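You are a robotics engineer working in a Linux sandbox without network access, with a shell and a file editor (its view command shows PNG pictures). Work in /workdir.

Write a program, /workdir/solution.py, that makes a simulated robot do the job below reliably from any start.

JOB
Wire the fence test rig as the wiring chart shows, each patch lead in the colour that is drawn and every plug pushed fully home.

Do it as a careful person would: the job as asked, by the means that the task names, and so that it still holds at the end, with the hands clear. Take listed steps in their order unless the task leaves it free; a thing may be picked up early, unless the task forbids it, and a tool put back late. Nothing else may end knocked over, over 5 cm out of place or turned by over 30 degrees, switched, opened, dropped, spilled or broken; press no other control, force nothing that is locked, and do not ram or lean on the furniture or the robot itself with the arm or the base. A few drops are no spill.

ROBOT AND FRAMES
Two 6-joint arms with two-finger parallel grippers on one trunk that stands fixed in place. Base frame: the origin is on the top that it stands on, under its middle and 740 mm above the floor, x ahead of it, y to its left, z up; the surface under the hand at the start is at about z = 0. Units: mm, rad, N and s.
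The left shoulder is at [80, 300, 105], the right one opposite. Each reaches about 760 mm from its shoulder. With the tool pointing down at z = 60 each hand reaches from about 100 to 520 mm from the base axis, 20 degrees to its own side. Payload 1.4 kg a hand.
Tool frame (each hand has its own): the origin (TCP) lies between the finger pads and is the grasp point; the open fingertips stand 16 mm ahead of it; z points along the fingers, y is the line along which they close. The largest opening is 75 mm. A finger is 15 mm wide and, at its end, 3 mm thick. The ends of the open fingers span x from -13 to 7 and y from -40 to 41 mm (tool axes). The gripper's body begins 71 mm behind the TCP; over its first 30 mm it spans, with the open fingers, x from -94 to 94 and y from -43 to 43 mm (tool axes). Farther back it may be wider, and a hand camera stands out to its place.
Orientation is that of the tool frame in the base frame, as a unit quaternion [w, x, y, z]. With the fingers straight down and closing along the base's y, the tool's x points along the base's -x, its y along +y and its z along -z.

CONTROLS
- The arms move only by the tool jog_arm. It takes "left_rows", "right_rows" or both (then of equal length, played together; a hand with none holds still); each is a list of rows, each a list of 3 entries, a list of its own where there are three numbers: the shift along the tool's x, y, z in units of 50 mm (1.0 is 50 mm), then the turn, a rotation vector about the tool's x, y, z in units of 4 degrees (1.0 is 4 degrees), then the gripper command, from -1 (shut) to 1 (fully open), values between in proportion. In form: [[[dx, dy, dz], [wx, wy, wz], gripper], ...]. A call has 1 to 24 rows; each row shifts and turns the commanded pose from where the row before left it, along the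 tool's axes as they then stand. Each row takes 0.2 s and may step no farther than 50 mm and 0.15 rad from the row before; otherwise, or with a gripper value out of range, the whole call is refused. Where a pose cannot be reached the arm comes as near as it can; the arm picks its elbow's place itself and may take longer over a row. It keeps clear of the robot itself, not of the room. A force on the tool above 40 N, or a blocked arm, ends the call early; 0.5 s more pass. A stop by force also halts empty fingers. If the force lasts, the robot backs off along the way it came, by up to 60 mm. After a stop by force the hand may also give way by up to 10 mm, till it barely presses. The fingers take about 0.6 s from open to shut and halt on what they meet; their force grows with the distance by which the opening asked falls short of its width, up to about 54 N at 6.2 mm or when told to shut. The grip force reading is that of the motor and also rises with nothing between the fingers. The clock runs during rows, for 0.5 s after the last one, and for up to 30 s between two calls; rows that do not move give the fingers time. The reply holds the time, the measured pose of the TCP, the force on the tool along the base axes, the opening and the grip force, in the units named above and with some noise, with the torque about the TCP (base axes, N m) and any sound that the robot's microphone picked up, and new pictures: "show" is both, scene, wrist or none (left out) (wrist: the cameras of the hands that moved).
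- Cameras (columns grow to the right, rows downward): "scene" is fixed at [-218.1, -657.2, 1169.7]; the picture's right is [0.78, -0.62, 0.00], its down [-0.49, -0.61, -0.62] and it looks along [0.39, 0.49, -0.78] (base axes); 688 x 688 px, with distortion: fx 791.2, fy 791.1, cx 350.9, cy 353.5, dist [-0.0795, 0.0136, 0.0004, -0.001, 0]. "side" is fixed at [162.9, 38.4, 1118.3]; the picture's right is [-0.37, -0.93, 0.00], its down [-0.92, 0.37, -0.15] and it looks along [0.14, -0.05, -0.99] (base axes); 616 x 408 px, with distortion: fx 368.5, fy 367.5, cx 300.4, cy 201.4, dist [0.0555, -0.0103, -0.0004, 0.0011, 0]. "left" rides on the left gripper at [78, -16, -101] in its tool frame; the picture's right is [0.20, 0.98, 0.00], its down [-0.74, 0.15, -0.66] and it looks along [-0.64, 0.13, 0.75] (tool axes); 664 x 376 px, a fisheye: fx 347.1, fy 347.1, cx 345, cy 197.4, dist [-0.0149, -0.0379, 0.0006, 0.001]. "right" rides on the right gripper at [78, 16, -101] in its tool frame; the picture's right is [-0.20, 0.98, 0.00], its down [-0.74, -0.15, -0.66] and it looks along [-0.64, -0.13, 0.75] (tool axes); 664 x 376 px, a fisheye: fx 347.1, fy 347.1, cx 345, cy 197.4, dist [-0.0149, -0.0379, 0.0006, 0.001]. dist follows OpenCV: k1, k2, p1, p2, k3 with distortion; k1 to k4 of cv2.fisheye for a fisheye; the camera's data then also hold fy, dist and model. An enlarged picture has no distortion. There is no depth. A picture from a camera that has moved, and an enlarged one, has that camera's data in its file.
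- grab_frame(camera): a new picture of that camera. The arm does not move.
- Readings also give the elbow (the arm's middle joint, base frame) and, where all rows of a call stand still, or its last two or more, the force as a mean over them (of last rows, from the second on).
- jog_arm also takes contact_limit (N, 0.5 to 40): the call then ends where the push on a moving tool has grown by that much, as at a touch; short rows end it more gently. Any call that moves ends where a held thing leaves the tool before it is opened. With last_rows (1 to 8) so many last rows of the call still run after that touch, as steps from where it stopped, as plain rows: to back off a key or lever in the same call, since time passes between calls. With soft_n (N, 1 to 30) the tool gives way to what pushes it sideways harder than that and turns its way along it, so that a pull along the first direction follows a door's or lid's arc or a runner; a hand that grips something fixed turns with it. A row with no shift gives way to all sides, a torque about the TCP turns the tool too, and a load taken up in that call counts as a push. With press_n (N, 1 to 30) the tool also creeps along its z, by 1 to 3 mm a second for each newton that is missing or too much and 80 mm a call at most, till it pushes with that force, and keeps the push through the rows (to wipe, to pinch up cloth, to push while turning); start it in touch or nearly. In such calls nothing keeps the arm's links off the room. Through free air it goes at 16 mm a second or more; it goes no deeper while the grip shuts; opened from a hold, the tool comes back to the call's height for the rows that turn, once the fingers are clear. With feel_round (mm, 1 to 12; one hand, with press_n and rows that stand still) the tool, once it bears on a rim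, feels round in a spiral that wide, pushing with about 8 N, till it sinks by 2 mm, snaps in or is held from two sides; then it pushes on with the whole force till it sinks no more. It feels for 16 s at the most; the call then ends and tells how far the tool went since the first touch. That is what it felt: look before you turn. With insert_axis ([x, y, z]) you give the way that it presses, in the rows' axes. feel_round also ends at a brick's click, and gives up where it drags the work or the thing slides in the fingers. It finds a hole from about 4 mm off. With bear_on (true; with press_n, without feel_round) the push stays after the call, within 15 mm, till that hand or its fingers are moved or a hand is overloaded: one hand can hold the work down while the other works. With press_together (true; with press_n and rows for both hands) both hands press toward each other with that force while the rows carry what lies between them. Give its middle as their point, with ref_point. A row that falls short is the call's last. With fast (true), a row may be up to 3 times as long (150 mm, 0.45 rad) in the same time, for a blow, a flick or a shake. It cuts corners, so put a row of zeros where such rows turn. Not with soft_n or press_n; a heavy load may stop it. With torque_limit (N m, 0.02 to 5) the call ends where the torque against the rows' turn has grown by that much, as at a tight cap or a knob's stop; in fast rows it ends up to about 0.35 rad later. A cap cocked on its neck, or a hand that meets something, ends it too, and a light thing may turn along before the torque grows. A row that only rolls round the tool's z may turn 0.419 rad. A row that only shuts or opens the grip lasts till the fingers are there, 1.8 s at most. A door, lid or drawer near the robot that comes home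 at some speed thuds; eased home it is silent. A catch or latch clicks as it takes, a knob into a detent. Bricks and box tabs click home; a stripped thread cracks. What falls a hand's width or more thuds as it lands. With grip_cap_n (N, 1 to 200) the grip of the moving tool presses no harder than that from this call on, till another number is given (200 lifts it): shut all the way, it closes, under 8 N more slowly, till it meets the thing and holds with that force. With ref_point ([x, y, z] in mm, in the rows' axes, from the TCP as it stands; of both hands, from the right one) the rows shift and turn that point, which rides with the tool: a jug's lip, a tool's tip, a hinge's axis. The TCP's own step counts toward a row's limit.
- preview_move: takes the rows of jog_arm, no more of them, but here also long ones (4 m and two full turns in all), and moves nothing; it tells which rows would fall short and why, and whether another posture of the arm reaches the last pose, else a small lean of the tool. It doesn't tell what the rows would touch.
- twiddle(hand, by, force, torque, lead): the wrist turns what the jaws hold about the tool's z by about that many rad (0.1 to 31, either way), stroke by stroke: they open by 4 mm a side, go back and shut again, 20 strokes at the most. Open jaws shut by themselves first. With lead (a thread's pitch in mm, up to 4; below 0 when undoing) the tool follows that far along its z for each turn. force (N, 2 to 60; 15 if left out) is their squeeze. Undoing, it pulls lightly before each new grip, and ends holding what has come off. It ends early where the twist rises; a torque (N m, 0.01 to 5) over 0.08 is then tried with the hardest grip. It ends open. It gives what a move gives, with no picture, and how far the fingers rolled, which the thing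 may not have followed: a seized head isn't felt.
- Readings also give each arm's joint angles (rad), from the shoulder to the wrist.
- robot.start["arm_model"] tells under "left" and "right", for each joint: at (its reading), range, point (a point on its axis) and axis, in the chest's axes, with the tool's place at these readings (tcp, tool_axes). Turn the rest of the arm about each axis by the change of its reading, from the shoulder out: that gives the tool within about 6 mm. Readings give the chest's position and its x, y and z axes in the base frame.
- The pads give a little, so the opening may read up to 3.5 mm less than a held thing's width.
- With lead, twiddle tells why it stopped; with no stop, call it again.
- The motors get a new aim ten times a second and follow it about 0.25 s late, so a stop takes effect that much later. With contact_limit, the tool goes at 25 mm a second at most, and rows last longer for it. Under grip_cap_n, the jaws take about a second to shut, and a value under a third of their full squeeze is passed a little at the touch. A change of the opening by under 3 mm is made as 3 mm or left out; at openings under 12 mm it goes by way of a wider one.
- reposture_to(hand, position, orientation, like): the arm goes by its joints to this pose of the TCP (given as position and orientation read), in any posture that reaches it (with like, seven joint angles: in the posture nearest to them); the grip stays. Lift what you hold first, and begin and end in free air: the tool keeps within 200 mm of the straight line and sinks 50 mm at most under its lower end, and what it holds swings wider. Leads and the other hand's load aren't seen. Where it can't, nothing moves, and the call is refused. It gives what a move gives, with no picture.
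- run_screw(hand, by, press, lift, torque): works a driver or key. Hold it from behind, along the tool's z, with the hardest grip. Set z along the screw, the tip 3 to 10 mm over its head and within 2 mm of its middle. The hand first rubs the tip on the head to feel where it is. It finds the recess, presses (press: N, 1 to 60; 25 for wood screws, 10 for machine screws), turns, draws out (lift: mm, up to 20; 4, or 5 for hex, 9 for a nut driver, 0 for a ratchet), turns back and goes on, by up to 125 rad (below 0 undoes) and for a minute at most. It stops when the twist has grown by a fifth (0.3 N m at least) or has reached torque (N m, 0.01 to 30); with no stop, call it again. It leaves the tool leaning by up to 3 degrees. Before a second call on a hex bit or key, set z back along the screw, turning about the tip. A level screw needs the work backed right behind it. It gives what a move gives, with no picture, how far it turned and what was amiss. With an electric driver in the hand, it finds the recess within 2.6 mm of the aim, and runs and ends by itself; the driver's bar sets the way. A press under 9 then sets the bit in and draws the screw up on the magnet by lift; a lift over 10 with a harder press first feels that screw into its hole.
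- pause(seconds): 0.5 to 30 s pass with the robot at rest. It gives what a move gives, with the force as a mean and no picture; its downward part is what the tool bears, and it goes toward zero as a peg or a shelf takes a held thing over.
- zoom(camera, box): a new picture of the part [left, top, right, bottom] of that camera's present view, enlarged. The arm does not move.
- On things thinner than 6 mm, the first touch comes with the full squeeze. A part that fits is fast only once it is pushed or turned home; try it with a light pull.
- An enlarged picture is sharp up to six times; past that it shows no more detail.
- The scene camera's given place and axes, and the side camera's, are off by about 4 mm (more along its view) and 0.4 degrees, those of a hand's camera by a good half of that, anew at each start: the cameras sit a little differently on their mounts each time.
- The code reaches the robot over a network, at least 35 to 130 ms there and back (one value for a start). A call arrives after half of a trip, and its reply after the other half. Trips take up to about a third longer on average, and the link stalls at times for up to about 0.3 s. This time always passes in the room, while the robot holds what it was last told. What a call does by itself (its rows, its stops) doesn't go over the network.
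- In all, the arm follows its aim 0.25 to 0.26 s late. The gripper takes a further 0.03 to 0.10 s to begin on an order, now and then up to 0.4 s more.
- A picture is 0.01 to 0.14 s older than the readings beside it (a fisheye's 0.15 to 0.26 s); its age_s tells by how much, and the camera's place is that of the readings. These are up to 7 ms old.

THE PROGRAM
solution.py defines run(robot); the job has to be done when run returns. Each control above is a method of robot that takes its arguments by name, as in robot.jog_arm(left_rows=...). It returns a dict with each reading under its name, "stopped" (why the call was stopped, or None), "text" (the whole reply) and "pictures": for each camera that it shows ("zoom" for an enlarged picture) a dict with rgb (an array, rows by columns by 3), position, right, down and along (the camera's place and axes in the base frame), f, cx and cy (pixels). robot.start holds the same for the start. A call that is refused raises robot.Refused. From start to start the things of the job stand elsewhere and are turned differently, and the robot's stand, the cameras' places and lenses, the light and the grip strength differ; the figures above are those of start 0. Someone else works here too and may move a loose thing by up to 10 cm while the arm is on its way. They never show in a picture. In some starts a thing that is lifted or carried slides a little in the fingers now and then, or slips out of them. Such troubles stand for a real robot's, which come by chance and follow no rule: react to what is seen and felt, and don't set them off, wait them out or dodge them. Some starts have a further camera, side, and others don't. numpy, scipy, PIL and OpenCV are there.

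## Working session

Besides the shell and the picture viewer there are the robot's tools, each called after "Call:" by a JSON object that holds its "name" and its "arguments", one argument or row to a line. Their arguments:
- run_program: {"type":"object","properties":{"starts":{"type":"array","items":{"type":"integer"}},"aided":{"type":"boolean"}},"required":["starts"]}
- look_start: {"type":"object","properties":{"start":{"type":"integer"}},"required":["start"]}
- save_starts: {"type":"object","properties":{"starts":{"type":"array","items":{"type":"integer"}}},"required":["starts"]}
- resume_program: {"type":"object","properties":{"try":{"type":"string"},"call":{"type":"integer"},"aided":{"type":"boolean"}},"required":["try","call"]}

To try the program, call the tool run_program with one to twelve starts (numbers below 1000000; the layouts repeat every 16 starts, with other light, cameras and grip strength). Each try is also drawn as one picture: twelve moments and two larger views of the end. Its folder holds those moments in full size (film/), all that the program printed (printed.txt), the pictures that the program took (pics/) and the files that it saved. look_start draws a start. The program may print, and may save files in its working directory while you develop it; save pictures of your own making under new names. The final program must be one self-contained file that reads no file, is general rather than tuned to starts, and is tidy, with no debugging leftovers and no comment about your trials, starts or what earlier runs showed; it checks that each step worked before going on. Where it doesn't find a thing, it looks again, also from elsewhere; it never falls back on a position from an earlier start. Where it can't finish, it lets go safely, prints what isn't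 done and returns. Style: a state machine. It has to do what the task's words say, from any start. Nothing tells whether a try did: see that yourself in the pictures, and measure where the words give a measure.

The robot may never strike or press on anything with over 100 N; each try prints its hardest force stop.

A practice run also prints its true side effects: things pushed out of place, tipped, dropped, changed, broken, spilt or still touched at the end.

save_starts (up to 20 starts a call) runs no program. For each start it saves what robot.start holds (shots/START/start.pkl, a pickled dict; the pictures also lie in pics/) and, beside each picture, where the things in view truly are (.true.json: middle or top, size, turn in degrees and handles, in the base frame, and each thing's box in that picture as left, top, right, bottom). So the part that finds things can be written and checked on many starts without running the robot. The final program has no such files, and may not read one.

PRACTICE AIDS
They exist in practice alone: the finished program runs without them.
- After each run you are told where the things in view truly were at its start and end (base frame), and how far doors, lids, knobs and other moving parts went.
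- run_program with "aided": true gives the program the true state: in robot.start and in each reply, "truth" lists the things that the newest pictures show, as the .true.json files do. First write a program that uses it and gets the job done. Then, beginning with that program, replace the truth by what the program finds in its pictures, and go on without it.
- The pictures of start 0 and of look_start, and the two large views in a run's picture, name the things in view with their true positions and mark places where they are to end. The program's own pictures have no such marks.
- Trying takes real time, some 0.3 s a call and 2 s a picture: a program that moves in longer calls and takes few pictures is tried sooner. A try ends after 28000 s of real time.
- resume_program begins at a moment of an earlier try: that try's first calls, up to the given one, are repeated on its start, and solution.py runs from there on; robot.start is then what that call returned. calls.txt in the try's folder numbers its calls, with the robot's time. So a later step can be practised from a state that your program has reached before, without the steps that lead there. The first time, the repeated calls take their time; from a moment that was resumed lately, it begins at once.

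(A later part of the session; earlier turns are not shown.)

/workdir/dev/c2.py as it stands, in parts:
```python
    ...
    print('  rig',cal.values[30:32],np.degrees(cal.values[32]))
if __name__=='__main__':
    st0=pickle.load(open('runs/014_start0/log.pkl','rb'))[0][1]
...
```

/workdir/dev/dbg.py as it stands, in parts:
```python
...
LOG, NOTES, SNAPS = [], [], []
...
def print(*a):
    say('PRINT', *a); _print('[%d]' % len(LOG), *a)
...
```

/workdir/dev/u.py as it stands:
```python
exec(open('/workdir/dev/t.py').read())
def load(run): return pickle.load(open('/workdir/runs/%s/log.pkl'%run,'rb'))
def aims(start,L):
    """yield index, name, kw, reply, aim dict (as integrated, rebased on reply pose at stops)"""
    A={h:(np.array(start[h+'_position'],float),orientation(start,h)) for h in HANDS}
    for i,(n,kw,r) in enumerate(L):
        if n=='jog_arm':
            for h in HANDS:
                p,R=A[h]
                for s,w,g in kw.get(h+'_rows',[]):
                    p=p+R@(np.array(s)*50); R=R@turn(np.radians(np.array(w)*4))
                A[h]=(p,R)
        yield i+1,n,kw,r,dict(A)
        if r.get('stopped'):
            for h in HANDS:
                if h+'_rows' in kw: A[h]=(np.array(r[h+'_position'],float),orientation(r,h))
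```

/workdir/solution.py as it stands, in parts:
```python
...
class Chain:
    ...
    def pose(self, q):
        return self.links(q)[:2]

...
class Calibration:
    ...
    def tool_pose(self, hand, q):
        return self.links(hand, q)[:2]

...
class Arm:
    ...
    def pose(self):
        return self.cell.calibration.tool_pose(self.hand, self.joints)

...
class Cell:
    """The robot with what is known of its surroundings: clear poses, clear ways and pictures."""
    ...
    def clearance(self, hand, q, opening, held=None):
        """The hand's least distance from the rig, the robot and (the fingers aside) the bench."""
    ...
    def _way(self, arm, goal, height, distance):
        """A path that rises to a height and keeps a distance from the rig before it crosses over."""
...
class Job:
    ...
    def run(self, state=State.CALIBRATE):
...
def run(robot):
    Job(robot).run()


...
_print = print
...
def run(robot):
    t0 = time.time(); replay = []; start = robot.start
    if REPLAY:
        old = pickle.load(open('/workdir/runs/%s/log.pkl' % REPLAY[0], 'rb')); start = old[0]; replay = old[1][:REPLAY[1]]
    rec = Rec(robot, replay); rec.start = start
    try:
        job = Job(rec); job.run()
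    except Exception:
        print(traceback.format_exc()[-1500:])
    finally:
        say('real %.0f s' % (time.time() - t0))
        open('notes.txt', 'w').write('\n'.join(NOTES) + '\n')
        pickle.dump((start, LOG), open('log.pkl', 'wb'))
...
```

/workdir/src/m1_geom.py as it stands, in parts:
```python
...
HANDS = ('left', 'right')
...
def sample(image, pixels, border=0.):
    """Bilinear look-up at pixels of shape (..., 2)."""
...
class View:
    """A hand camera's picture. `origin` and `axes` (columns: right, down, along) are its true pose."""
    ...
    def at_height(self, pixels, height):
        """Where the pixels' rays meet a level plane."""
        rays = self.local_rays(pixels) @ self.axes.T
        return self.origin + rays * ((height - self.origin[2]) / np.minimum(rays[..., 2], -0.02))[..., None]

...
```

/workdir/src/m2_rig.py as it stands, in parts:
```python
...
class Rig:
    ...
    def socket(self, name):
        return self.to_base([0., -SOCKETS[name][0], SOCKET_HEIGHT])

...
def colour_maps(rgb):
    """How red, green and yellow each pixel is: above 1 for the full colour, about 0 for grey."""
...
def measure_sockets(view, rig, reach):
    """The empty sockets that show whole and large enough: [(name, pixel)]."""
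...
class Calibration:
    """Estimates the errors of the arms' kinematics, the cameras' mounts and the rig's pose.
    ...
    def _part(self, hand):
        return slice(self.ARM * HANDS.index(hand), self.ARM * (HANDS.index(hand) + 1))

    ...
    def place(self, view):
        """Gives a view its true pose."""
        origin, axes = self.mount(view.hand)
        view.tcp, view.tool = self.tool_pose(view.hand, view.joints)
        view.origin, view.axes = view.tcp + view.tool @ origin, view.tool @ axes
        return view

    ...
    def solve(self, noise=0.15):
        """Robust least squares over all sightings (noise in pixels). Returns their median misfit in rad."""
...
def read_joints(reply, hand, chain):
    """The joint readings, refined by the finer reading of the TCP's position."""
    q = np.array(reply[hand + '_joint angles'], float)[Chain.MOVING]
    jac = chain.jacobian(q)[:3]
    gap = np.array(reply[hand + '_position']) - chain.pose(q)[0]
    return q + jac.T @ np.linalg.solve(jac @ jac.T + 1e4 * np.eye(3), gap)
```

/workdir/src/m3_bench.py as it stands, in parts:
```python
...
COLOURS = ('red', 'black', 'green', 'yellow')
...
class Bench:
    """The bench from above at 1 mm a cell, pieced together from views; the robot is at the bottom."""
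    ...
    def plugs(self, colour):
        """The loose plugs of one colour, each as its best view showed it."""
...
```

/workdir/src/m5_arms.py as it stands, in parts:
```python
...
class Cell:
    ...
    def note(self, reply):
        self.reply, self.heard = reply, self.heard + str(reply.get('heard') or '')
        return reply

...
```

Call:
{"name": "resume_program", "arguments": {
  "try": "015_start0",
  "call": 123
}}

```text
start 0: the program ran to its end; ended at 309 s after 10 calls; force stops 0; side effects: rig red lead0 a is still touched; picture: runs/016_start0/film.png
truly, at the start (base frame, mm): red patch lead middle [206.0, 272.0, 3.0]; red plug middle [314.0, 252.0, 7.0], turned -114.0 degrees; red plug middle [294.0, 207.0, 7.0], turned -114.0 degrees; black patch lead middle [282.0, 417.0, 3.0]; black plug middle [393.0, 415.0, 7.0], turned -104.0 degrees; black plug middle [380.0, 366.0, 7.0], turned -104.0 degrees; red patch lead middle [230.0, -12.0, 5.0]; red plug middle [322.0, 47.0, 7.0], turned -68.0 degrees; red plug middle [339.0, 4.0, 7.0], turned -73.0 degrees; black patch lead middle [270.0, 125.0, 3.0]; black plug middle [370.0, 172.0, 7.0], turned -78.0 degrees; black plug middle [381.0, 124.0, 7.0], turned -78.0 degrees; red patch lead middle [252.0, -293.0, 6.0]; red plug middle [349.0, -243.0, 7.0], turned -74.0 degrees; red plug middle [362.0, -284.0, 8.0], turned -77.0 degrees; black patch lead middle [247.0, -49.0, 3.0]
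truly, at the end (base frame, mm): red patch lead middle [278.0, 312.0, 10.0]; red plug middle [413.0, 312.0, 34.0], turned -90.0 degrees; red plug middle [302.0, 197.0, 8.0], turned -143.0 degrees; black patch lead middle [282.0, 417.0, 3.0]; black plug middle [393.0, 415.0, 7.0], turned -104.0 degrees; black plug middle [380.0, 366.0, 7.0], turned -104.0 degrees; red patch lead middle [230.0, -12.0, 5.0]; red plug middle [322.0, 47.0, 7.0], turned -68.0 degrees; red plug middle [339.0, 4.0, 7.0], turned -73.0 degrees; black patch lead middle [270.0, 125.0, 3.0]; black plug middle [370.0, 172.0, 7.0], turned -78.0 degrees; black plug middle [381.0, 124.0, 7.0], turned -78.0 degrees; red patch lead middle [252.0, -293.0, 6.0]; red plug middle [349.0, -243.0, 7.0], turned -74.0 degrees; red plug middle [362.0, -284.0, 8.0], turned -77.0 degrees; black patch lead middle [247.0, -49.0, 3.0]
17 (3, 1, 3) 0.0 dq [   1.   -14.2  -74.  -329.8  -13.8    0.8] ok True None heard None tip [11.4  1.1 -0.2] None rows 8
21 (4, 1, 4) 0.0 dq [   1.8  -18.   -90.9 -406.8  -16.6    0.8] ok True None heard None tip [11.9  0.8 -0.5] None rows 10
25 (4, 1, 4) 0.0 dq [   2.6  -21.8 -107.8 -483.8  -19.3    0.7] ok True None heard snap tip [14.9  1.5 -0.3] None rows 10
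29 (5, 1, 5) 0.0 dq [   3.4  -25.6 -124.7 -560.8  -22.1    0.6] ok True None heard None tip [15.7  1.5 -0.2] None rows 12
25 (4, 3, 4) 0.0 dq [   2.6  -21.8 -107.8 -483.8  -19.3    0.7] ok True None heard None tip [15.9  0.8 -0.3] None rows 12
25 (4, 6, 4) 0.0 dq [   2.6  -21.8 -107.8 -483.8  -19.3    0.7] ok True None heard None tip [15.9  1.2 -0.3] None rows 15
25 (4, 0, 0) 9.0 dq [   2.6   18.8  -64.5 -357.1  -16.4    0.9] ok True None heard None tip [18.4  0.6  1.3] [-22.56, -0.14, 6.19] rows 6
2 (4, 0, 0) 0 dq [ -2.    0.1 -10.5 -40.9  -3.5   1.1] ok True None heard None tip [15.7  1.4 -0.5] [-0.45, -0.17, -0.76] rows 6
15 (2, 0, 0) 0 dq [   0.6  -12.2  -65.5 -291.3  -12.4    0.9] ok True None heard None tip [18.1  0.5  1.6] [-13.55, 0.13, -2.16] rows 7
17 (2, 0, 0) 0 dq [   1.   -14.2  -74.  -329.8  -13.8    0.8] ok False stopped in row 5 (left hand): the arm wa heard None tip [14.7  1.6 -1. ] [-12.83, -0.69, -2.14] rows 5
[133] Traceback (most recent call last):
  File "solution.py", line 1736, in run
    job = Job(rec); job.run()
                    ~~~~~~~^^
  File "solution.py", line 1371, in run
    state = getattr(self, state.name.lower())()
  File "solution.py", line 1766, in press
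    raise SystemError
SystemError
```

```bash
cd /workdir; cat > dev/rp.py <<'E'
"""offline replay: job = replay('015_start7', n) runs the try's own solution.py on its log up to call n"""
import sys,pickle,time,numpy as np,os
class End(Exception): pass
class Dead:
    class Refused(Exception): pass
    start=None
    def __getattr__(s,n):
        def f(**k): raise End((n,k))
        return f
def replay(run,n,src=None,quiet=True):
    G=sys.modules['__main__'].__dict__
    code=open(src or '/workdir/runs/%s/solution.py'%run).read()
    os.makedirs('/tmp/rp',exist_ok=True); os.chdir('/tmp/rp')
    exec(compile(code,'sol','exec'),G)
    st,L=pickle.load(open('/workdir/runs/%s/log.pkl'%run,'rb'))
    rec=G['Rec'](Dead(),L[:n]); rec.start=st
    job=G['Job'](rec); G['job']=job
    if 'hook' in G: G['hook']()
    try: job.run()
    except End as e: pass
    os.chdir('/workdir')
    return job
E
cat > dev/g2.py <<'E'
exec(open('/workdir/dev/rp.py').read())
def hook():
    go=Cell._go
    def g(s,arm,goal,opening):
        try: go(s,arm,goal,opening)
        except Blocked:
            span=max(opening,arm.width)
            _print('FROM',arm.hand,arm.joints,arm.pose[0],s.clearance(arm.hand,arm.joints,span),'TO',goal,s.calibration.tool_pose(arm.hand,goal)[0],s.clearance(arm.hand,goal,span))
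            for h,d in s.DETOURS:
                path=s._way(arm,goal,h,d); c=[s.clearance(arm.hand,q,span,arm.held) for q in path]; k=int(np.argmin(c))
                _print(h,d,len(path),'min',min(c),k,s.calibration.tool_pose(arm.hand,path[k])[0],path[k])
            raise
    Cell._go=g
replay(sys.argv[1],int(sys.argv[2]))
E
python dev/g2.py 015_start7 186; python dev/g2.py 015_start3 262
```

```text
FROM left [ 1.5 -0.3  1.9  1.4  1.6  0.6] [ 65.4 121.5 159.5] 47.61332590179208 TO [-0.7 -0.1  1.9  1.3  1.6 -0. ] [208.7 441.8 138.8] 45.08246130805
74.0 0.0 25 min -12.560312843169633 10 [135.4 271.  149.5] [ 0.3 -0.6  2.2  1.5  1.6  0.2]
74.0 90.0 25 min -12.560312843169633 10 [135.4 271.  149.5] [ 0.3 -0.6  2.2  1.5  1.6  0.2]
110.0 120.0 25 min -12.560312843169633 10 [135.4 271.  149.5] [ 0.3 -0.6  2.2  1.5  1.6  0.2]
140.0 170.0 26 min -12.230808669759654 10 [135.8 270.8 150. ] [ 0.3 -0.6  2.2  1.5  1.6  0.2]
170.0 220.0 29 min -2.2415859692083586 11 [147.6 264.1 168.7] [ 0.3 -0.6  2.1  1.5  1.6  0.2]
[83] survey: no clear way for the left arm
FROM right [ 1.4 -0.3  1.9  1.4  1.6  0.6] [  65.  -119.6  161.1] 48.64265323355191 TO [-0.8 -0.1  1.9  1.3  1.6 -0. ] [ 210.7 -441.2  138.4] 45.99280032272631
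74.0 0.0 24 min -12.248467763508927 9 [ 131.6 -258.6  150.9] [ 0.4 -0.7  2.2  1.5  1.6  0.3]
74.0 90.0 24 min -12.248467763508927 9 [ 131.6 -258.6  150.9] [ 0.4 -0.7  2.2  1.5  1.6  0.3]
110.0 120.0 24 min -12.248467763508927 9 [ 131.6 -258.6  150.9] [ 0.4 -0.7  2.2  1.5  1.6  0.3]
140.0 170.0 25 min -11.847576771325848 9 [ 132.1 -258.3  151.6] [ 0.4 -0.7  2.2  1.5  1.6  0.3]
170.0 220.0 29 min -2.5025941873335213 11 [ 146.9 -262.9  168.7] [ 0.3 -0.7  2.1  1.5  1.6  0.2]
[151] survey: no clear way for the right arm
FROM left [ 1.5 -0.3  1.9  1.4  1.6  0.6] [ 64.9 121.3 160.7] 48.1785972306465 TO [-0.7 -0.1  1.9  1.3  1.6 -0. ] [208.7 441.8 138.8] 45.08246130805
74.0 0.0 25 min -12.284041456453295 10 [135.7 270.7 150.1] [ 0.3 -0.6  2.2  1.5  1.6  0.2]
74.0 90.0 25 min -12.284041456453295 10 [135.7 270.7 150.1] [ 0.3 -0.6  2.2  1.5  1.6  0.2]
110.0 120.0 25 min -12.284041456453295 10 [135.7 270.7 150.1] [ 0.3 -0.6  2.2  1.5  1.6  0.2]
140.0 170.0 26 min -11.954023277749727 10 [136.1 270.6 150.6] [ 0.3 -0.6  2.2  1.5  1.6  0.2]
170.0 220.0 29 min -2.311309659372661 11 [147.4 264.  168.7] [ 0.3 -0.6  2.1  1.5  1.6  0.2]
[184] survey: no clear way for the left arm
FROM right [-0.1  0.1  2.2  0.2  1.6  0. ] [ 443.9 -314.8   45.9] 25.91869996863996 TO [-0.1 -0.6  2.7  0.4  1.5 -0. ] [ 291.5 -317.2   38.4] 6.272801134412461
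74.0 0.0 13 min 0.621199004743815 8 [ 291.5 -317.2   74. ] [-0.1 -0.6  2.6  0.6  1.5 -0. ]
74.0 90.0 13 min 0.621199004743815 8 [ 291.5 -317.2   74. ] [-0.1 -0.6  2.6  0.6  1.5 -0. ]
110.0 120.0 17 min 0.6314454226398709 12 [ 291.6 -317.2   74.2] [-0.1 -0.6  2.6  0.6  1.5 -0. ]
140.0 170.0 20 min 0.636882167157367 15 [ 291.6 -317.2   75.3] [-0.1 -0.6  2.6  0.6  1.5 -0. ]
170.0 220.0 24 min 0.6354284587417638 19 [ 291.6 -317.2   75. ] [-0.1 -0.6  2.6  0.6  1.5 -0. ]
[261] lay_down: no clear way for the right arm
```

```bash
cd /workdir; python - <<'E'
import cv2,numpy as np
ims=[cv2.imread('runs/015_start11/pics/%s_left.png'%n) for n in ('004','006','009','011','014','016')]
cv2.imwrite('v/a.png',np.vstack([np.hstack([i[::-1,::-1] for i in ims[k:k+2]]) for k in (0,2,4)]))
E
```

```text
(no output)
```

View /workdir/v/a.png

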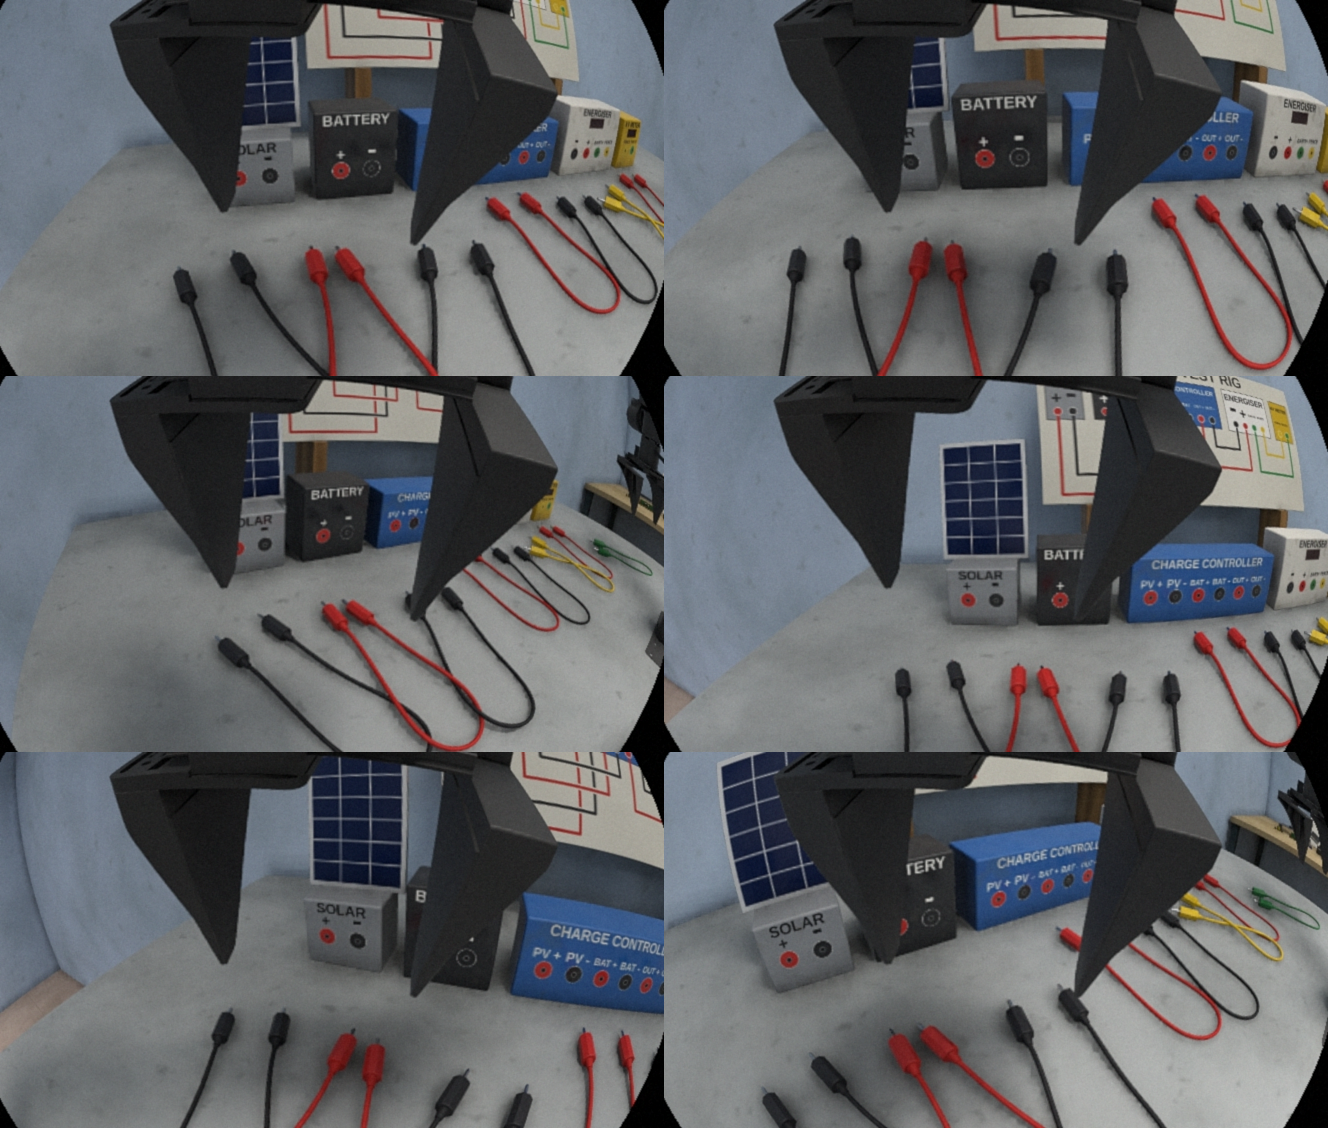

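```bash
cd /workdir; cat >> dev/u.py <<'E'
def views_of(run):
    st,L=load(run); cal=Calibration(st); V=[]; last=st
    for i,(n,kw,r) in enumerate(L):
        if n in ('grab_frame','zoom'):
            h=kw['camera']; v=View(list(r['pictures'].values())[0],h,{k:read_joints(last,k,cal.chains[k]) for k in HANDS},last[h+'_gripper_width']); v.call=i+1; v.kind=n; V.append(cal.place(v))
        elif 'left_position' in r: last=r
    return st,cal,V
E
cat > dev/g3.py <<'E'
exec(open('/workdir/dev/u.py').read())
st,cal,V=views_of('015_start11')
for view in V:
    red = colour_maps(view.rgb)['red']
    blue = (view.rgb[..., 2] - view.rgb[..., 0]) / (view.rgb.sum(-1) + 30.) > 0.12
    count, _, stats, middles = cv2.connectedComponentsWithStats((red > 0.35).astype(np.uint8))
    around = np.array([[math.cos(a), math.sin(a)] for a in np.linspace(0, 2 * math.pi, 16, endpoint=False)])
    print(view.call)
    for (_, _, width, height, area), middle in zip(stats[1:], middles[1:]):
        b=sample(blue.astype(np.float32), middle + around * [width, height] * 0.8).mean()
        if b>0.3 and area>10: print('  ',width,height,area,middle,round(float(b),2),view.at_height(middle,35.))
E
python dev/g3.py
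```

```text
3
   10 13 90 [139.6  218.27] 0.95 [ 763.81 -442.94   35.  ]
5
   12 15 139 [117.57 222.69] 0.98 [ 685.68 -329.11   35.  ]
7
   11 12 88 [268.01 225.93] 0.97 [ 679.93 -183.68   35.  ]
9
   13 13 139 [176.94 153.86] 0.94 [ 596.15 -100.55   35.  ]
   12 13 118 [129.16 156.14] 1.0 [ 644.37 -218.26   35.  ]
   10 13 92 [ 88.65 159.09] 0.98 [ 704.28 -360.63   35.  ]
   5 6 25 [126.2  332.44] 0.51 [ 7702.97 -3505.59  2080.22]
11
   11 15 119 [ 17.12 142.22] 1.0 [ 630.04 -283.25   35.  ]
   14 15 174 [ 62.41 148.89] 1.0 [ 594.66 -164.77   35.  ]
   17 16 216 [120.12 157.49] 1.0 [563.96 -62.75  35.  ]
   6 6 24 [ 34.88 373.17] 0.37 [ 8025.65 -3413.09  2437.26]
13
   14 15 155 [328.85 228.2 ] 0.95 [571.83 -99.87  35.  ]
   11 14 116 [279.95 241.23] 0.9 [ 600.22 -214.47   35.  ]
   10 12 85 [239.59 251.75] 0.82 [ 633.63 -348.03   35.  ]
```

```bash
cd /workdir; cat > dev/g4.py <<'E'
exec(open('/workdir/dev/rp.py').read())
def hook():
    add=Bench.add
    def g(s,v):
        q0=s.quality.copy(); n=len(s.sighted); add(s,v)
        _print(len(LOG),v.hand,v.tcp,'new %.0f'%(((q0==0)&(s.quality>0)).sum()/256),'gain %.0f'%((np.minimum(s.quality,.55)-np.minimum(q0,.55)).sum()/256),' '.join('%s%.2f'%(p.colour[0],p.score) for m,p in s.sighted[n:]))
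    Bench.add=g
job=replay(sys.argv[1],int(sys.argv[2]))
for c in COLOURS: _print(c,[(p.position[:2].round().tolist(),round(p.score,2)) for p in job.bench.plugs(c)])
E
python dev/g4.py 015_start0 108; python dev/g4.py 015_start7 250 | tail -22
```

```text
56 right [ 219.2 -209.5  157.6] new 720 gain 228 r1.27 r1.24 r1.16 r1.00 r0.96 g1.27 g1.26 g1.00 g0.98 y1.35 y1.33 b1.30 b1.28 b1.18 b1.07
59 left [289.  388.9 158.4] new 489 gain 179 r1.31 r1.31 r1.13 r1.12 r1.12 r1.12 r1.12 r0.93 r0.90 r0.89 r0.81 b1.31 b1.30 b1.12 b1.11 b1.11 b1.10
61 left [288.4 299.1 161. ] new 206 gain 83 b1.31 b1.03
64 right [ 290.1 -388.7  158.4] new 179 gain 89 r1.32 r1.30 r1.13 r1.12 r1.07 r1.02 r0.99 r0.94 r0.91 r0.87 r0.87 r0.87 g1.35 g1.35 y1.27 y1.18 y1.10 y0.83 b1.14 b1.12 b1.11 b1.07
66 right [ 292.1 -390.9  160.3] new 15 gain 35 r1.33 r1.33 g1.35 g1.34 b1.10 b1.01
68 right [ 218.5 -389.4  159.9] new 59 gain 43 r1.33 g1.33 g1.33
71 left [218.4 119.9 159.5] new 9 gain 65 r1.35 r1.34 r1.11 r1.09 r1.01 r1.00 r0.94 r0.81 y1.21 y1.15 y1.00 y0.97 b1.29 b1.27 b1.24
73 left [289.5  30.8 160.1] new 10 gain 23 r1.35 r1.34 r1.17 r1.15 r1.11 r1.10 r1.05 r1.01 r0.94 r0.93 r0.89 r0.87 g1.18 y1.30 y1.26 b1.32 b1.29 b1.29 b1.18
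76 right [ 359.5 -479.3  158.8] new 0 gain 6 r1.05 g1.20
78 right [ 361.  -481.7  158.3] new 0 gain 6 
81 left [288.9 478.  159.7] new 7 gain 18 b1.33
83 left [359.6 297.4 159. ] new 0 gain 6 r1.35 r1.29 r1.21 r1.17 r1.15 r1.09 r1.02 r0.86 r0.83 y0.95 y0.82 b1.23 b1.15 b1.12 b1.09 b0.98 b0.94 b0.91 b0.84 b0.82
86 right [ 289.5 -480.7  158.6] new 0 gain 4 
88 right [ 356.3 -387.6  158.5] new 0 gain 2 g1.35
90 right [ 357.5 -388.7  158.6] new 0 gain 0 r1.35 r1.34 r1.12 r1.10 r1.10 r1.05 r1.00 r0.96 r0.93 r0.88 r0.88 r0.84 g1.35 g1.31 y1.30 y1.20 y0.85 y0.83 b1.15 b1.15 b1.10 b1.00
92 right [ 361.3 -209.8  158.3] new 0 gain 7 r1.35 r1.23 g1.34 g1.32 b1.19
94 right [ 358.  -120.3  159.9] new 0 gain 2 r1.35 r1.35 g1.27 g1.26 b1.24 b0.86
96 right [ 288.6 -121.   160.2] new 2 gain 7 y1.35 y1.35 b1.33
98 right [220.5 -27.2 158.4] new 10 gain 15 r1.30 r1.24 r1.17 r1.13 r1.11 r1.11 r0.97 r0.94 r0.91 r0.89 r0.83 y1.33 b1.31 b1.29
101 left [359.6 388.5 159.1] new 0 gain 2 r1.35 r1.34 r1.18 r1.15 r1.14 r1.13 r1.11 r0.90 r0.88 r0.86 b1.33 b1.31 b1.16 b1.14 b1.08 b1.05 b0.85
103 left [361.4 390.3 160. ] new 0 gain 0 b1.34 b1.33 b1.09 b1.07 b0.90
106 right [ 218.9 -479.6  157.4] new 0 gain 2 g1.29 g1.13
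108 right [ 289.  -477.3  157.8] new 0 gain 0 r1.31 r1.28 g1.35 g1.35
red [([325.0, 45.0], 1.34), ([360.0, -286.0], 1.35), ([341.0, 1.0], 1.35), ([295.0, 204.0], 1.35), ([348.0, -247.0], 1.35), ([320.0, 252.0], 1.35), ([295.0, 216.0], 1.17), ([272.0, -25.0], 1.18), ([193.0, -66.0], 1.15), ([302.0, 224.0], 1.11), ([181.0, -48.0], 1.12), ([322.0, 271.0], 1.11), ([362.0, -299.0], 1.11), ([321.0, 30.0], 1.12), ([350.0, -258.0], 1.1), ([334.0, -14.0], 1.11), ([339.0, 19.0], 1.1), ([257.0, 26.0], 1.07), ([208.0, -342.0], 1.05), ([315.0, -302.0], 1.01), ([261.0, -272.0], 1.0), ([194.0, -290.0], 1.01), ([181.0, 328.0], 0.97), ([208.0, -46.0], 0.96), ([267.0, 286.0], 0.94), ([275.0, -317.0], 0.94), ([248.0, -332.0], 0.93), ([178.0, 0.0], 0.93), ([311.0, -265.0], 0.94), ([295.0, 276.0], 0.91), ([303.0, -14.0], 0.93), ([268.0, 232.0], 0.89), ([312.0, 4.0], 0.91), ([287.0, 26.0], 0.9), ([202.0, 10.0], 0.87), ([231.0, 17.0], 0.87), ([232.0, 302.0], 0.83)]
black [([384.0, 366.0], 1.33), ([397.0, 412.0], 1.33), ([340.0, -96.0], 1.33), ([384.0, 122.0], 1.32), ([376.0, 172.0], 1.29), ([369.0, -46.0], 1.29), ([363.0, -59.0], 1.12), ([212.0, -76.0], 0.94), ([274.0, -88.0], 0.91), ([312.0, 106.0], 0.85), ([256.0, -20.0], 0.84), ([290.0, -30.0], 0.82)]
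green [([371.0, -358.0], 1.35), ([343.0, -396.0], 1.35)]
yellow [([295.0, -144.0], 1.35), ([280.0, -188.0], 1.35), ([292.0, -131.0], 1.18), ([283.0, -202.0], 1.15), ([222.0, -114.0], 0.95), ([250.0, -120.0], 0.83), ([178.0, -92.0], 0.82)]
189 right [ 276.1 -390.2  160.2] new 374 gain 147 r1.31 r1.19 r0.99 r0.84 g1.31 y1.15 y1.14 y1.02 y1.00
192 left [274.6 480.2 159.9] new 217 gain 116 
194 left [273.8 478.6 160.3] new 128 gain 53 r1.35 r1.32 r1.15 r1.13 r1.13 r1.12 r1.02 r0.91 b1.22 b1.15 b1.14 b1.14 b1.01 b0.96
197 right [ 275.2 -301.   158.9] new 130 gain 64 g1.35 g1.34
199 right [ 204.4 -119.7  159. ] new 24 gain 63 r1.34 r1.33 r1.21 r1.12 r1.04 r0.94 r0.88 r0.86 r0.85 g1.27 g1.26 g0.90 y1.30 b1.21 b1.12 b1.05
202 left [346.  388.2 160. ] new 8 gain 25 r1.24 b1.30 b1.29
204 left [274.1 389.7 160.5] new 31 gain 25 b1.32 b0.82
206 left [274.9 120.5 159. ] new 6 gain 19 r1.35 r1.34 r1.29 r1.17 r1.02 b1.33 b1.29
209 right [ 345.6 -391.4  159. ] new 4 gain 13 
211 right [ 275.2 -119.7  159.2] new 9 gain 12 r1.35 r1.34 y1.35
214 left [345.3 478.1 160. ] new 0 gain 4 b1.27 b1.23
216 left [344.4 477.4 160.4] new 0 gain 6 r1.35 r1.33 r1.15 r1.13 r1.12 r1.11 r1.04 b1.20 b1.14 b1.14 b1.14 b1.13 b1.11 b0.85
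240 left [275.4 118.4 163.3] new 221 gain 92 r1.34 r1.33 r1.14 r1.14 r0.99 r0.99 r0.86 r0.84 g1.00 g0.93 g0.85 y1.29 y1.17 y0.99 b1.20 b0.93
242 left [345.9 118.9 160. ] new 15 gain 14 r1.35 r1.32 r1.22 r1.20 y1.33 b1.26 b1.26 b1.22
244 left [273.4 209.9 161.3] new 41 gain 21 r1.32 r1.21 r1.13 r1.11 r0.92 r0.91 r0.89 r0.87 y1.15 y1.12 y1.05 y1.03 y1.03 y0.90 y0.86 b1.30 b1.30 b1.11
246 left [275.5  28.2 159.6] new 0 gain 14 r1.35 r1.34 r1.27 r1.21 g1.14 g1.14 g1.12 g1.11 g0.90 g0.90 g0.89 g0.80 y1.34 y1.33
248 left [273.7  30.3 160.4] new 3 gain 3 r1.34 r1.34 r1.31 r1.28 r1.16 r1.13 r1.12 r1.09 r0.94 r0.88 g1.15 g1.13 g1.12 g1.08 g0.91 y1.32 y1.32 b1.28 b1.22 b1.13 b1.13 b1.01 b0.97 b0.92
250 left [345.  480.3 160.4] new 0 gain 0 b1.27 b1.17 b1.02
red [([354.0, 144.0], 1.35), ([348.0, 94.0], 1.34), ([308.0, -161.0], 1.35), ([293.0, -207.0], 1.33), ([274.0, 348.0], 1.35), ([291.0, 312.0], 1.32), ([295.0, -222.0], 1.14), ([354.0, 131.0], 1.12), ([203.0, 292.0], 1.12), ([278.0, 366.0], 1.09), ([129.0, 261.0], 1.04), ([158.0, 271.0], 0.94), ([230.0, -130.0], 0.91), ([326.0, 142.0], 0.91), ([264.0, -202.0], 0.92), ([277.0, -155.0], 0.89), ([284.0, 154.0], 0.88), ([220.0, -180.0], 0.87), ([180.0, 280.0], 0.86), ([349.0, 160.0], 0.85)]
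black [([235.0, 198.0], 1.33), ([374.0, 356.0], 1.3), ([374.0, 306.0], 1.29), ([300.0, 253.0], 1.26), ([234.0, 185.0], 1.14), ([234.0, 212.0], 1.05), ([317.0, 321.0], 0.97), ([359.0, -88.0], 0.93), ([172.0, 228.0], 0.85)]
green [([366.0, -266.0], 1.35), ([373.0, -316.0], 1.34), ([367.0, -278.0], 1.14), ([373.0, -329.0], 1.11), ([326.0, -272.0], 1.08), ([344.0, -326.0], 0.9), ([306.0, -328.0], 0.89), ([246.0, -276.0], 0.85), ([294.0, -276.0], 0.8)]
yellow [([351.0, -53.0], 1.32), ([363.0, -102.0], 1.33), ([367.0, -114.0], 1.05), ([300.0, -70.0], 1.03), ([352.0, -64.0], 1.03), ([278.0, -130.0], 0.9), ([335.0, -114.0], 0.86)]
```

View /workdir/runs/015_start0/top_0108.jpg

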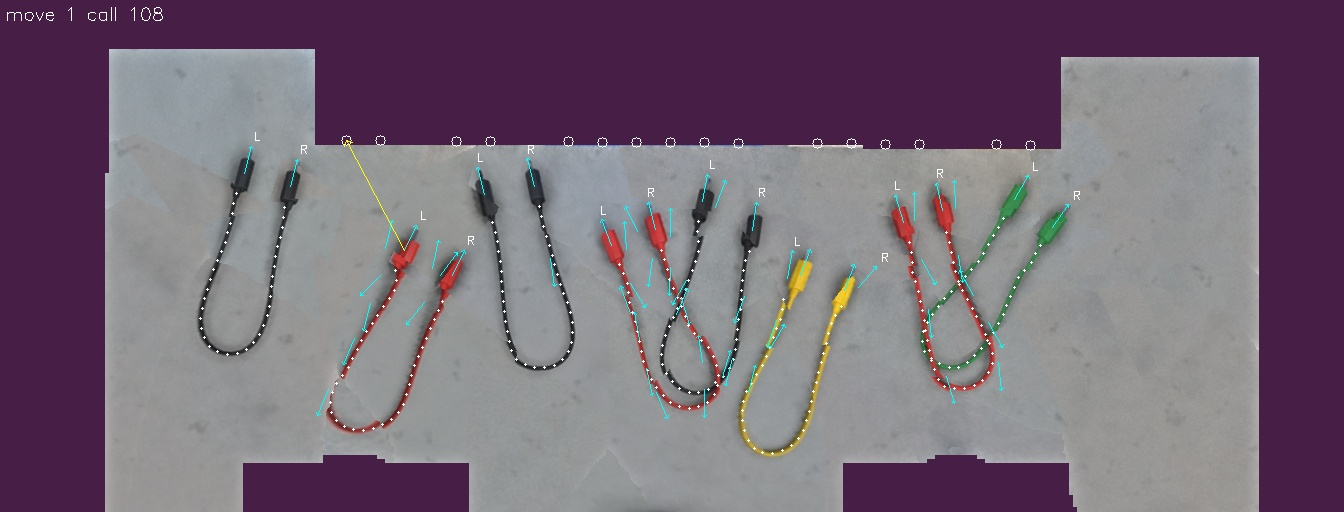

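```bash
cd /workdir; cat > dev/g5.py <<'E'
exec(open('/workdir/dev/rp.py').read())
VS=[]
def hook():
    Bench.add=(lambda add: lambda s,v:(add(s,v),VS.append(v)))(Bench.add)
job=replay(sys.argv[1],int(sys.argv[2]))
np.set_printoptions(precision=2)
cal=job.calibration
def res(v):
    names,rays=cal.sightings[v]; cal.place(v); r=rays@v.axes.T; p=np.array([cal.rig.socket(n) for n in names]); t=(p[:,0]-v.origin[0])/r[:,0]
    return (v.origin+r*t[:,None]-p)[:,1:].mean(0), np.linalg.norm(p-v.origin,axis=1).mean()
for v in list(cal.sightings): _print('cal',v.hand,v.joints,len(cal.sightings[v][0]),*res(v))
for v in VS:
    s=measure_sockets(v,cal.rig,9.)
    if len(s)>=2: cal.note(v,s); _print(v.hand,v.joints,len(s),*res(v))
_print(cal.solve())
for v in VS:
    if v in cal.sightings: _print(v.hand,v.joints,*res(v))
for h in HANDS:
    a=cal.values[cal._part(h)]; _print('  ', h, np.degrees(a[:6]), np.degrees(a[6:9]), a[9:12], np.degrees(a[12:15]), a[15:])
_print(cal.values[-3:])
E
python dev/g5.py 015_start0 108; python dev/g5.py 015_start7 120
```

```text
cal left [ 1.14 -0.34  1.96  1.25  2.11  1.06] 12 [-1.37  1.37] 431.66638568221646
cal left [0.81 0.01 1.72 1.24 1.92 1.08] 6 [0.44 0.72] 318.5723474968611
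cal left [ 0.87 -0.37  2.46  0.27  1.5   0.55] 6 [-3.8   0.42] 380.3351207356711
cal left [0.71 0.49 1.36 1.32 1.58 0.72] 7 [1.64 0.43] 300.1271574240437
cal left [ 0.72 -0.03  2.06  0.85  2.05  0.08] 5 [-0.09  0.96] 263.7545380747844
cal left [ 1.56 -0.93  2.26  1.38  2.27  1.56] 8 [ 3.95 -2.98] 488.4202232307227
cal left [ 0.58 -0.46  2.51  0.42  2.    1.08] 4 [1.17 0.71] 252.53170334613313
cal left [0.78 0.24 1.81 1.29 2.36 1.19] 4 [-0.95  0.14] 260.806000450168
cal left [-0.39 -0.15  2.21  0.86  0.79 -0.63] 5 [-0.43 -0.03] 314.455996645675
cal left [ 0.24 -0.38  2.47  0.39  1.73  0.19] 5 [-0.83 -0.23] 283.44200170073725
cal right [ 1.14 -0.34  1.96  1.26  2.11  1.06] 12 [1.09 0.89] 428.3357458870399
cal right [0.82 0.   1.72 1.24 1.92 1.08] 8 [-0.92  0.62] 322.6904820336521
cal right [ 0.89 -0.38  2.46  0.26  1.54  0.56] 7 [2.19 0.55] 354.6853919681268
cal right [0.74 0.5  1.35 1.31 1.61 0.72] 5 [-0.76  1.13] 273.5081917270208
cal right [ 0.75 -0.03  2.05  0.84  2.09  0.09] 6 [0.44 0.88] 269.22048205418156
cal right [ 1.59 -0.94  2.26  1.37  2.31  1.57] 11 [-1.57 -2.82] 479.8460387740122
cal right [ 0.6  -0.47  2.5   0.4   2.04  1.09] 4 [-1.9  -0.18] 253.67150156292314
cal right [0.81 0.23 1.81 1.27 2.4  1.2 ] 6 [1.69 0.12] 277.0721182007297
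cal right [-0.37 -0.15  2.22  0.84  0.83 -0.63] 6 [-2.19 -0.34] 307.95172789369946
cal right [ 0.27 -0.39  2.48  0.36  1.78  0.2 ] 7 [ 0.85 -0.91] 255.69681713763904
right [ 0.47 -0.26  1.92  1.4   1.66  0.46] 7 [ 2.77 -0.62] 405.44002914229026
left [-0.09 -0.11  1.79  1.41  1.65  0.82] 4 [-0.49 -1.77] 288.5826945736644
right [-0.31 -0.03  1.71  1.35  1.59 -0.33] 6 [-0.83 -3.04] 333.0236904220639
right [-0.54 -0.27  1.92  1.39  1.65  0.34] 3 [-1.1  -3.73] 328.7936795855392
left [ 0.85 -0.03  1.72  1.38  1.57 -0.04] 5 [-2.02 -0.74] 359.08726442158576
left [ 0.87  0.42  1.17  1.47  1.58 -0.02] 6 [-1.16 -1.  ] 305.8465811736519
right [-0.48  0.38  1.22  1.45  1.56 -0.49] 3 [ 3.15 -4.72] 296.71130266062556
left [ 0.07  0.17  1.51  1.42  1.5  -0.82] 2 [-2.18 -3.38] 260.46912240827453
right [-0.24  0.23  1.43  1.39  1.59 -0.26] 6 [ 1.93 -3.37] 293.21174203821806
right [-0.19  0.18  1.49  1.43  1.52 -1.1 ] 2 [ 2.97 -3.24] 285.02172585946107
right [0.29 0.23 1.43 1.37 1.64 0.28] 10 [ 0.41 -2.14] 289.33753390566835
right [0.53 0.38 1.22 1.45 1.66 0.51] 10 [ 0.83 -1.2 ] 287.91055058758394
right [0.6  0.08 1.6  1.45 1.72 1.48] 6 [ 0.69 -1.01] 297.32481609348093
right [1.05 0.25 1.41 1.38 1.62 0.13] 7 [ 3.3  -0.67] 356.71684489816613
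left [-0.27  0.24  1.42  1.39  1.55 -0.26] 4 [-0.55 -2.92] 301.39247186821683
right [-0.82 -0.04  1.74  1.35  1.63  0.06] 2 [-1.42 -4.37] 326.5267191249918
right [-0.58  0.14  1.54  1.39  1.56 -0.6 ] 5 [ 2.88 -4.41] 359.669379907615
0.0042757577333530335
right [ 0.47 -0.26  1.92  1.4   1.66  0.46] [1.69 0.33] 405.0543466467261
left [-0.09 -0.11  1.79  1.41  1.65  0.82] [-0.62 -0.8 ] 288.6712999723045
right [-0.31 -0.03  1.71  1.35  1.59 -0.33] [-1.15 -0.86] 332.570674967406
right [-0.54 -0.27  1.92  1.39  1.65  0.34] [-0.55 -1.5 ] 328.14363332205113
left [ 0.85 -0.03  1.72  1.38  1.57 -0.04] [-1.95 -0.06] 358.8188322653451
left [ 0.87  0.42  1.17  1.47  1.58 -0.02] [-0.97  0.1 ] 305.57975140787744
right [-0.48  0.38  1.22  1.45  1.56 -0.49] [ 2.28 -1.23] 296.3785572348659
left [ 0.07  0.17  1.51  1.42  1.5  -0.82] [-1.79 -2.3 ] 260.607041610797
right [-0.24  0.23  1.43  1.39  1.59 -0.26] [ 1.44 -0.52] 293.05857367718073
right [-0.19  0.18  1.49  1.43  1.52 -1.1 ] [ 2.   -0.49] 285.00584301453125
right [0.29 0.23 1.43 1.37 1.64 0.28] [ 0.26 -0.39] 289.5296159166453
right [0.53 0.38 1.22 1.45 1.66 0.51] [0.54 0.3 ] 288.13756555099656
right [0.6  0.08 1.6  1.45 1.72 1.48] [0.8 0.4] 297.21312966319624
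right [1.05 0.25 1.41 1.38 1.62 0.13] [2.06 0.21] 356.74251403617825
left [-0.27  0.24  1.42  1.39  1.55 -0.26] [-0.13 -1.97] 301.57339833151366
right [-0.82 -0.04  1.74  1.35  1.63  0.06] [-1.24 -1.4 ] 325.6482304396137
right [-0.58  0.14  1.54  1.39  1.56 -0.6 ] [ 1.85 -1.51] 358.99901872575776
   left [ 0.26 -0.27 -0.4  -0.72 -0.25 -0.49] [0.46 0.09 0.25] [-3.05  0.78  2.61] [ 0.31 -0.15 -0.02] [-3.21]
   right [-1.49  0.32 -0.36  0.43 -2.67 -0.16] [ 0.29 -0.05  0.26] [-4.45  1.83  2.93] [-0.11  0.04 -0.2 ] [-4.38]
[429.85 309.83  -0.01]
[83] survey: no clear way for the left arm
cal left [ 0.84 -0.36  2.08  0.97  1.82  0.49] 12 [-0.38 -0.37] 384.4815798575583
cal left [ 0.42 -0.64  2.1   1.18  1.48 -0.16] 10 [ 0.16 -1.54] 391.91709866068993
cal left [ 0.9  -0.39  2.48  0.21  1.51  0.62] 6 [-3.62 -1.04] 387.44542504004704
cal left [0.73 0.46 1.39 1.24 1.57 0.79] 7 [1.84 0.39] 294.22384983772764
cal left [ 0.75 -0.06  2.09  0.8   2.04  0.16] 8 [-0.91  0.69] 280.07719858785373
cal left [ 0.62 -0.51  2.52  0.4   2.02  1.17] 4 [1.66 0.26] 240.2908743992694
cal left [0.8  0.21 1.85 1.24 2.34 1.27] 6 [-0.14  0.2 ] 289.3850921820843
cal left [-0.4  -0.19  2.25  0.82  0.78 -0.61] 8 [2.11 0.81] 322.67452656519265
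cal left [ 0.25 -0.43  2.5   0.34  1.72  0.24] 9 [-0.56  0.05] 261.6230464983677
cal right [ 1.15 -0.34  1.96  1.26  2.11  1.07] 11 [-0.01  0.53] 418.92957382727434
cal right [ 0.88 -0.42  2.47  0.23  1.49  0.61] 7 [ 2.53 -1.54] 361.24204600195486
cal right [0.72 0.43 1.42 1.24 1.55 0.77] 5 [-1.22 -0.1 ] 284.8765872544526
cal right [ 0.75 -0.09  2.1   0.8   2.04  0.15] 5 [0.96 0.57] 260.02646805330653
cal right [ 0.62 -0.54  2.53  0.4   2.03  1.16] 5 [-1.35 -0.25] 251.4362174879081
cal right [0.8  0.19 1.86 1.25 2.34 1.27] 5 [ 0.74 -0.39] 242.93771572488487
cal right [-0.42 -0.22  2.26  0.83  0.78 -0.62] 6 [-3.65  0.57] 313.5194181746601
cal right [ 0.25 -0.45  2.51  0.35  1.73  0.24] 6 [-0.03 -0.04] 244.48164158949245
right [ 0.8  -0.1   1.79  1.35  1.63  0.84] 7 [ 1.61 -1.86] 414.2547784710475
left [-0.48 -0.32  1.95  1.38  1.51 -0.43] 6 [-0.73 -0.88] 418.1035854691695
left [-0.29 -0.12  1.8   1.39  1.46 -1.15] 2 [-0.9   1.59] 305.0056089683103
right [-0.02 -0.15  1.82  1.32  1.56  0.03] 6 [-3.88  0.49] 343.7286090613254
left [-0.14 -0.44  2.02  1.44  1.63  0.81] 6 [ 0.11 -0.19] 351.2140413713551
left [ 0.89 -0.07  1.76  1.31  1.56  0.04] 6 [-1.32 -1.27] 360.7246385897884
left [-0.53  0.33  1.3   1.38  1.51 -0.48] 4 [2.74 2.27] 298.3724547720442
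right [ 0.06  0.09  1.58  1.35  1.48 -0.79] 2 [-1.38  2.77] 293.521168764614
left [-0.72  0.11  1.57  1.32  1.58  0.23] 2 [0.1  1.56] 282.4206895160766
left [0.52 0.33 1.3  1.39 1.62 0.57] 9 [-0.98 -0.26] 296.97053824260297
left [ 1.46 -0.29  1.93  1.37  1.62  0.6 ] 7 [ 0.21 -1.89] 478.54480364920215
left [ 0.81 -0.11  1.79  1.34  1.64  0.85] 8 [ 2.35 -0.34] 415.5152720664295
left [-0.72  0.11  1.58  1.32  1.58  0.23] 2 [0.61 1.68] 282.8751842837188
right [-0.11 -0.17  1.84  1.36  1.64  0.84] 2 [-0.52  0.37] 281.27072132114813
right [ 0.88 -0.08  1.76  1.31  1.56  0.03] 5 [ 2.13 -0.47] 354.5795937784345
left [-0.29  0.18  1.49  1.34  1.53 -0.24] 5 [-0.3   1.64] 301.06024808298446
left [-0.45 -0.08  1.76  1.33  1.61  0.49] 4 [1.63 1.51] 291.37415848235867
left [0.59 0.04 1.65 1.41 1.66 1.54] 6 [ 0.25 -2.01] 294.11849252152746
left [-0.53  0.33  1.3   1.39  1.51 -0.48] 4 [0.72 2.27] 298.82976088805293
left [-0.65  0.09  1.59  1.33  1.5  -0.59] 5 [2.6  1.67] 355.7177218775017
right [0.59 0.03 1.65 1.41 1.66 1.54] 5 [-0.26 -1.7 ] 299.16897066423087
0.003674780865917215
right [ 0.8  -0.1   1.79  1.35  1.63  0.84] [ 1.05 -2.18] 414.69322295626995
left [-0.48 -0.32  1.95  1.38  1.51 -0.43] [-1.6 -0.7] 419.2640828392344
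left [-0.29 -0.12  1.8   1.39  1.46 -1.15] [-0.95 -0.1 ] 305.97317096577336
right [-0.02 -0.15  1.82  1.32  1.56  0.03] [-3.63  0.9 ] 344.0382027702344
left [-0.14 -0.44  2.02  1.44  1.63  0.81] [ 0.27 -0.19] 352.29058362123124
left [ 0.89 -0.07  1.76  1.31  1.56  0.04] [-0.44 -1.56] 360.90598853766875
left [-0.53  0.33  1.3   1.38  1.51 -0.48] [1.58 0.86] 299.557601335934
right [ 0.06  0.09  1.58  1.35  1.48 -0.79] [-0.93  2.64] 293.95584808416857
left [-0.72  0.11  1.57  1.32  1.58  0.23] [-0.3   0.85] 283.65874078402817
left [0.52 0.33 1.3  1.39 1.62 0.57] [-0.16 -0.68] 297.20520803468423
left [ 1.46 -0.29  1.93  1.37  1.62  0.6 ] [ 0.94 -1.59] 478.6030675909049
left [ 0.81 -0.11  1.79  1.34  1.64  0.85] [ 3.04 -0.06] 415.72731954834035
left [-0.72  0.11  1.58  1.32  1.58  0.23] [0.21 0.98] 284.11528618376576
right [-0.11 -0.17  1.84  1.36  1.64  0.84] [-0.27  1.01] 281.54170752077846
right [ 0.88 -0.08  1.76  1.31  1.56  0.03] [ 1.15 -0.79] 355.1890942208431
left [-0.29  0.18  1.49  1.34  1.53 -0.24] [-0.98  0.62] 302.14339959987547
left [-0.45 -0.08  1.76  1.33  1.61  0.49] [1.63 0.98] 292.46803065629837
left [0.59 0.04 1.65 1.41 1.66 1.54] [ 0.66 -1.48] 294.2946163051336
left [-0.53  0.33  1.3   1.39  1.51 -0.48] [-0.49  0.84] 300.00988816029763
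left [-0.65  0.09  1.59  1.33  1.5  -0.59] [1.54 1.19] 356.97432003743216
right [0.59 0.03 1.65 1.41 1.66 1.54] [-0.8  -1.73] 299.36539587555916
   left [ 0.24  0.32 -0.33  2.67  0.58 -2.53] [ 0.17 -0.01  0.17] [-1.19 -1.79 -1.55] [ 0.05  0.06 -0.13] [-2.99]
   right [ 0.76  0.87 -0.62  2.87  0.63 -1.72] [-0.01 -0.12  0.3 ] [-3.2  -0.03  1.92] [ 0.4   0.07 -0.19] [-2.7]
[415.1  413.16  -0.  ]
```

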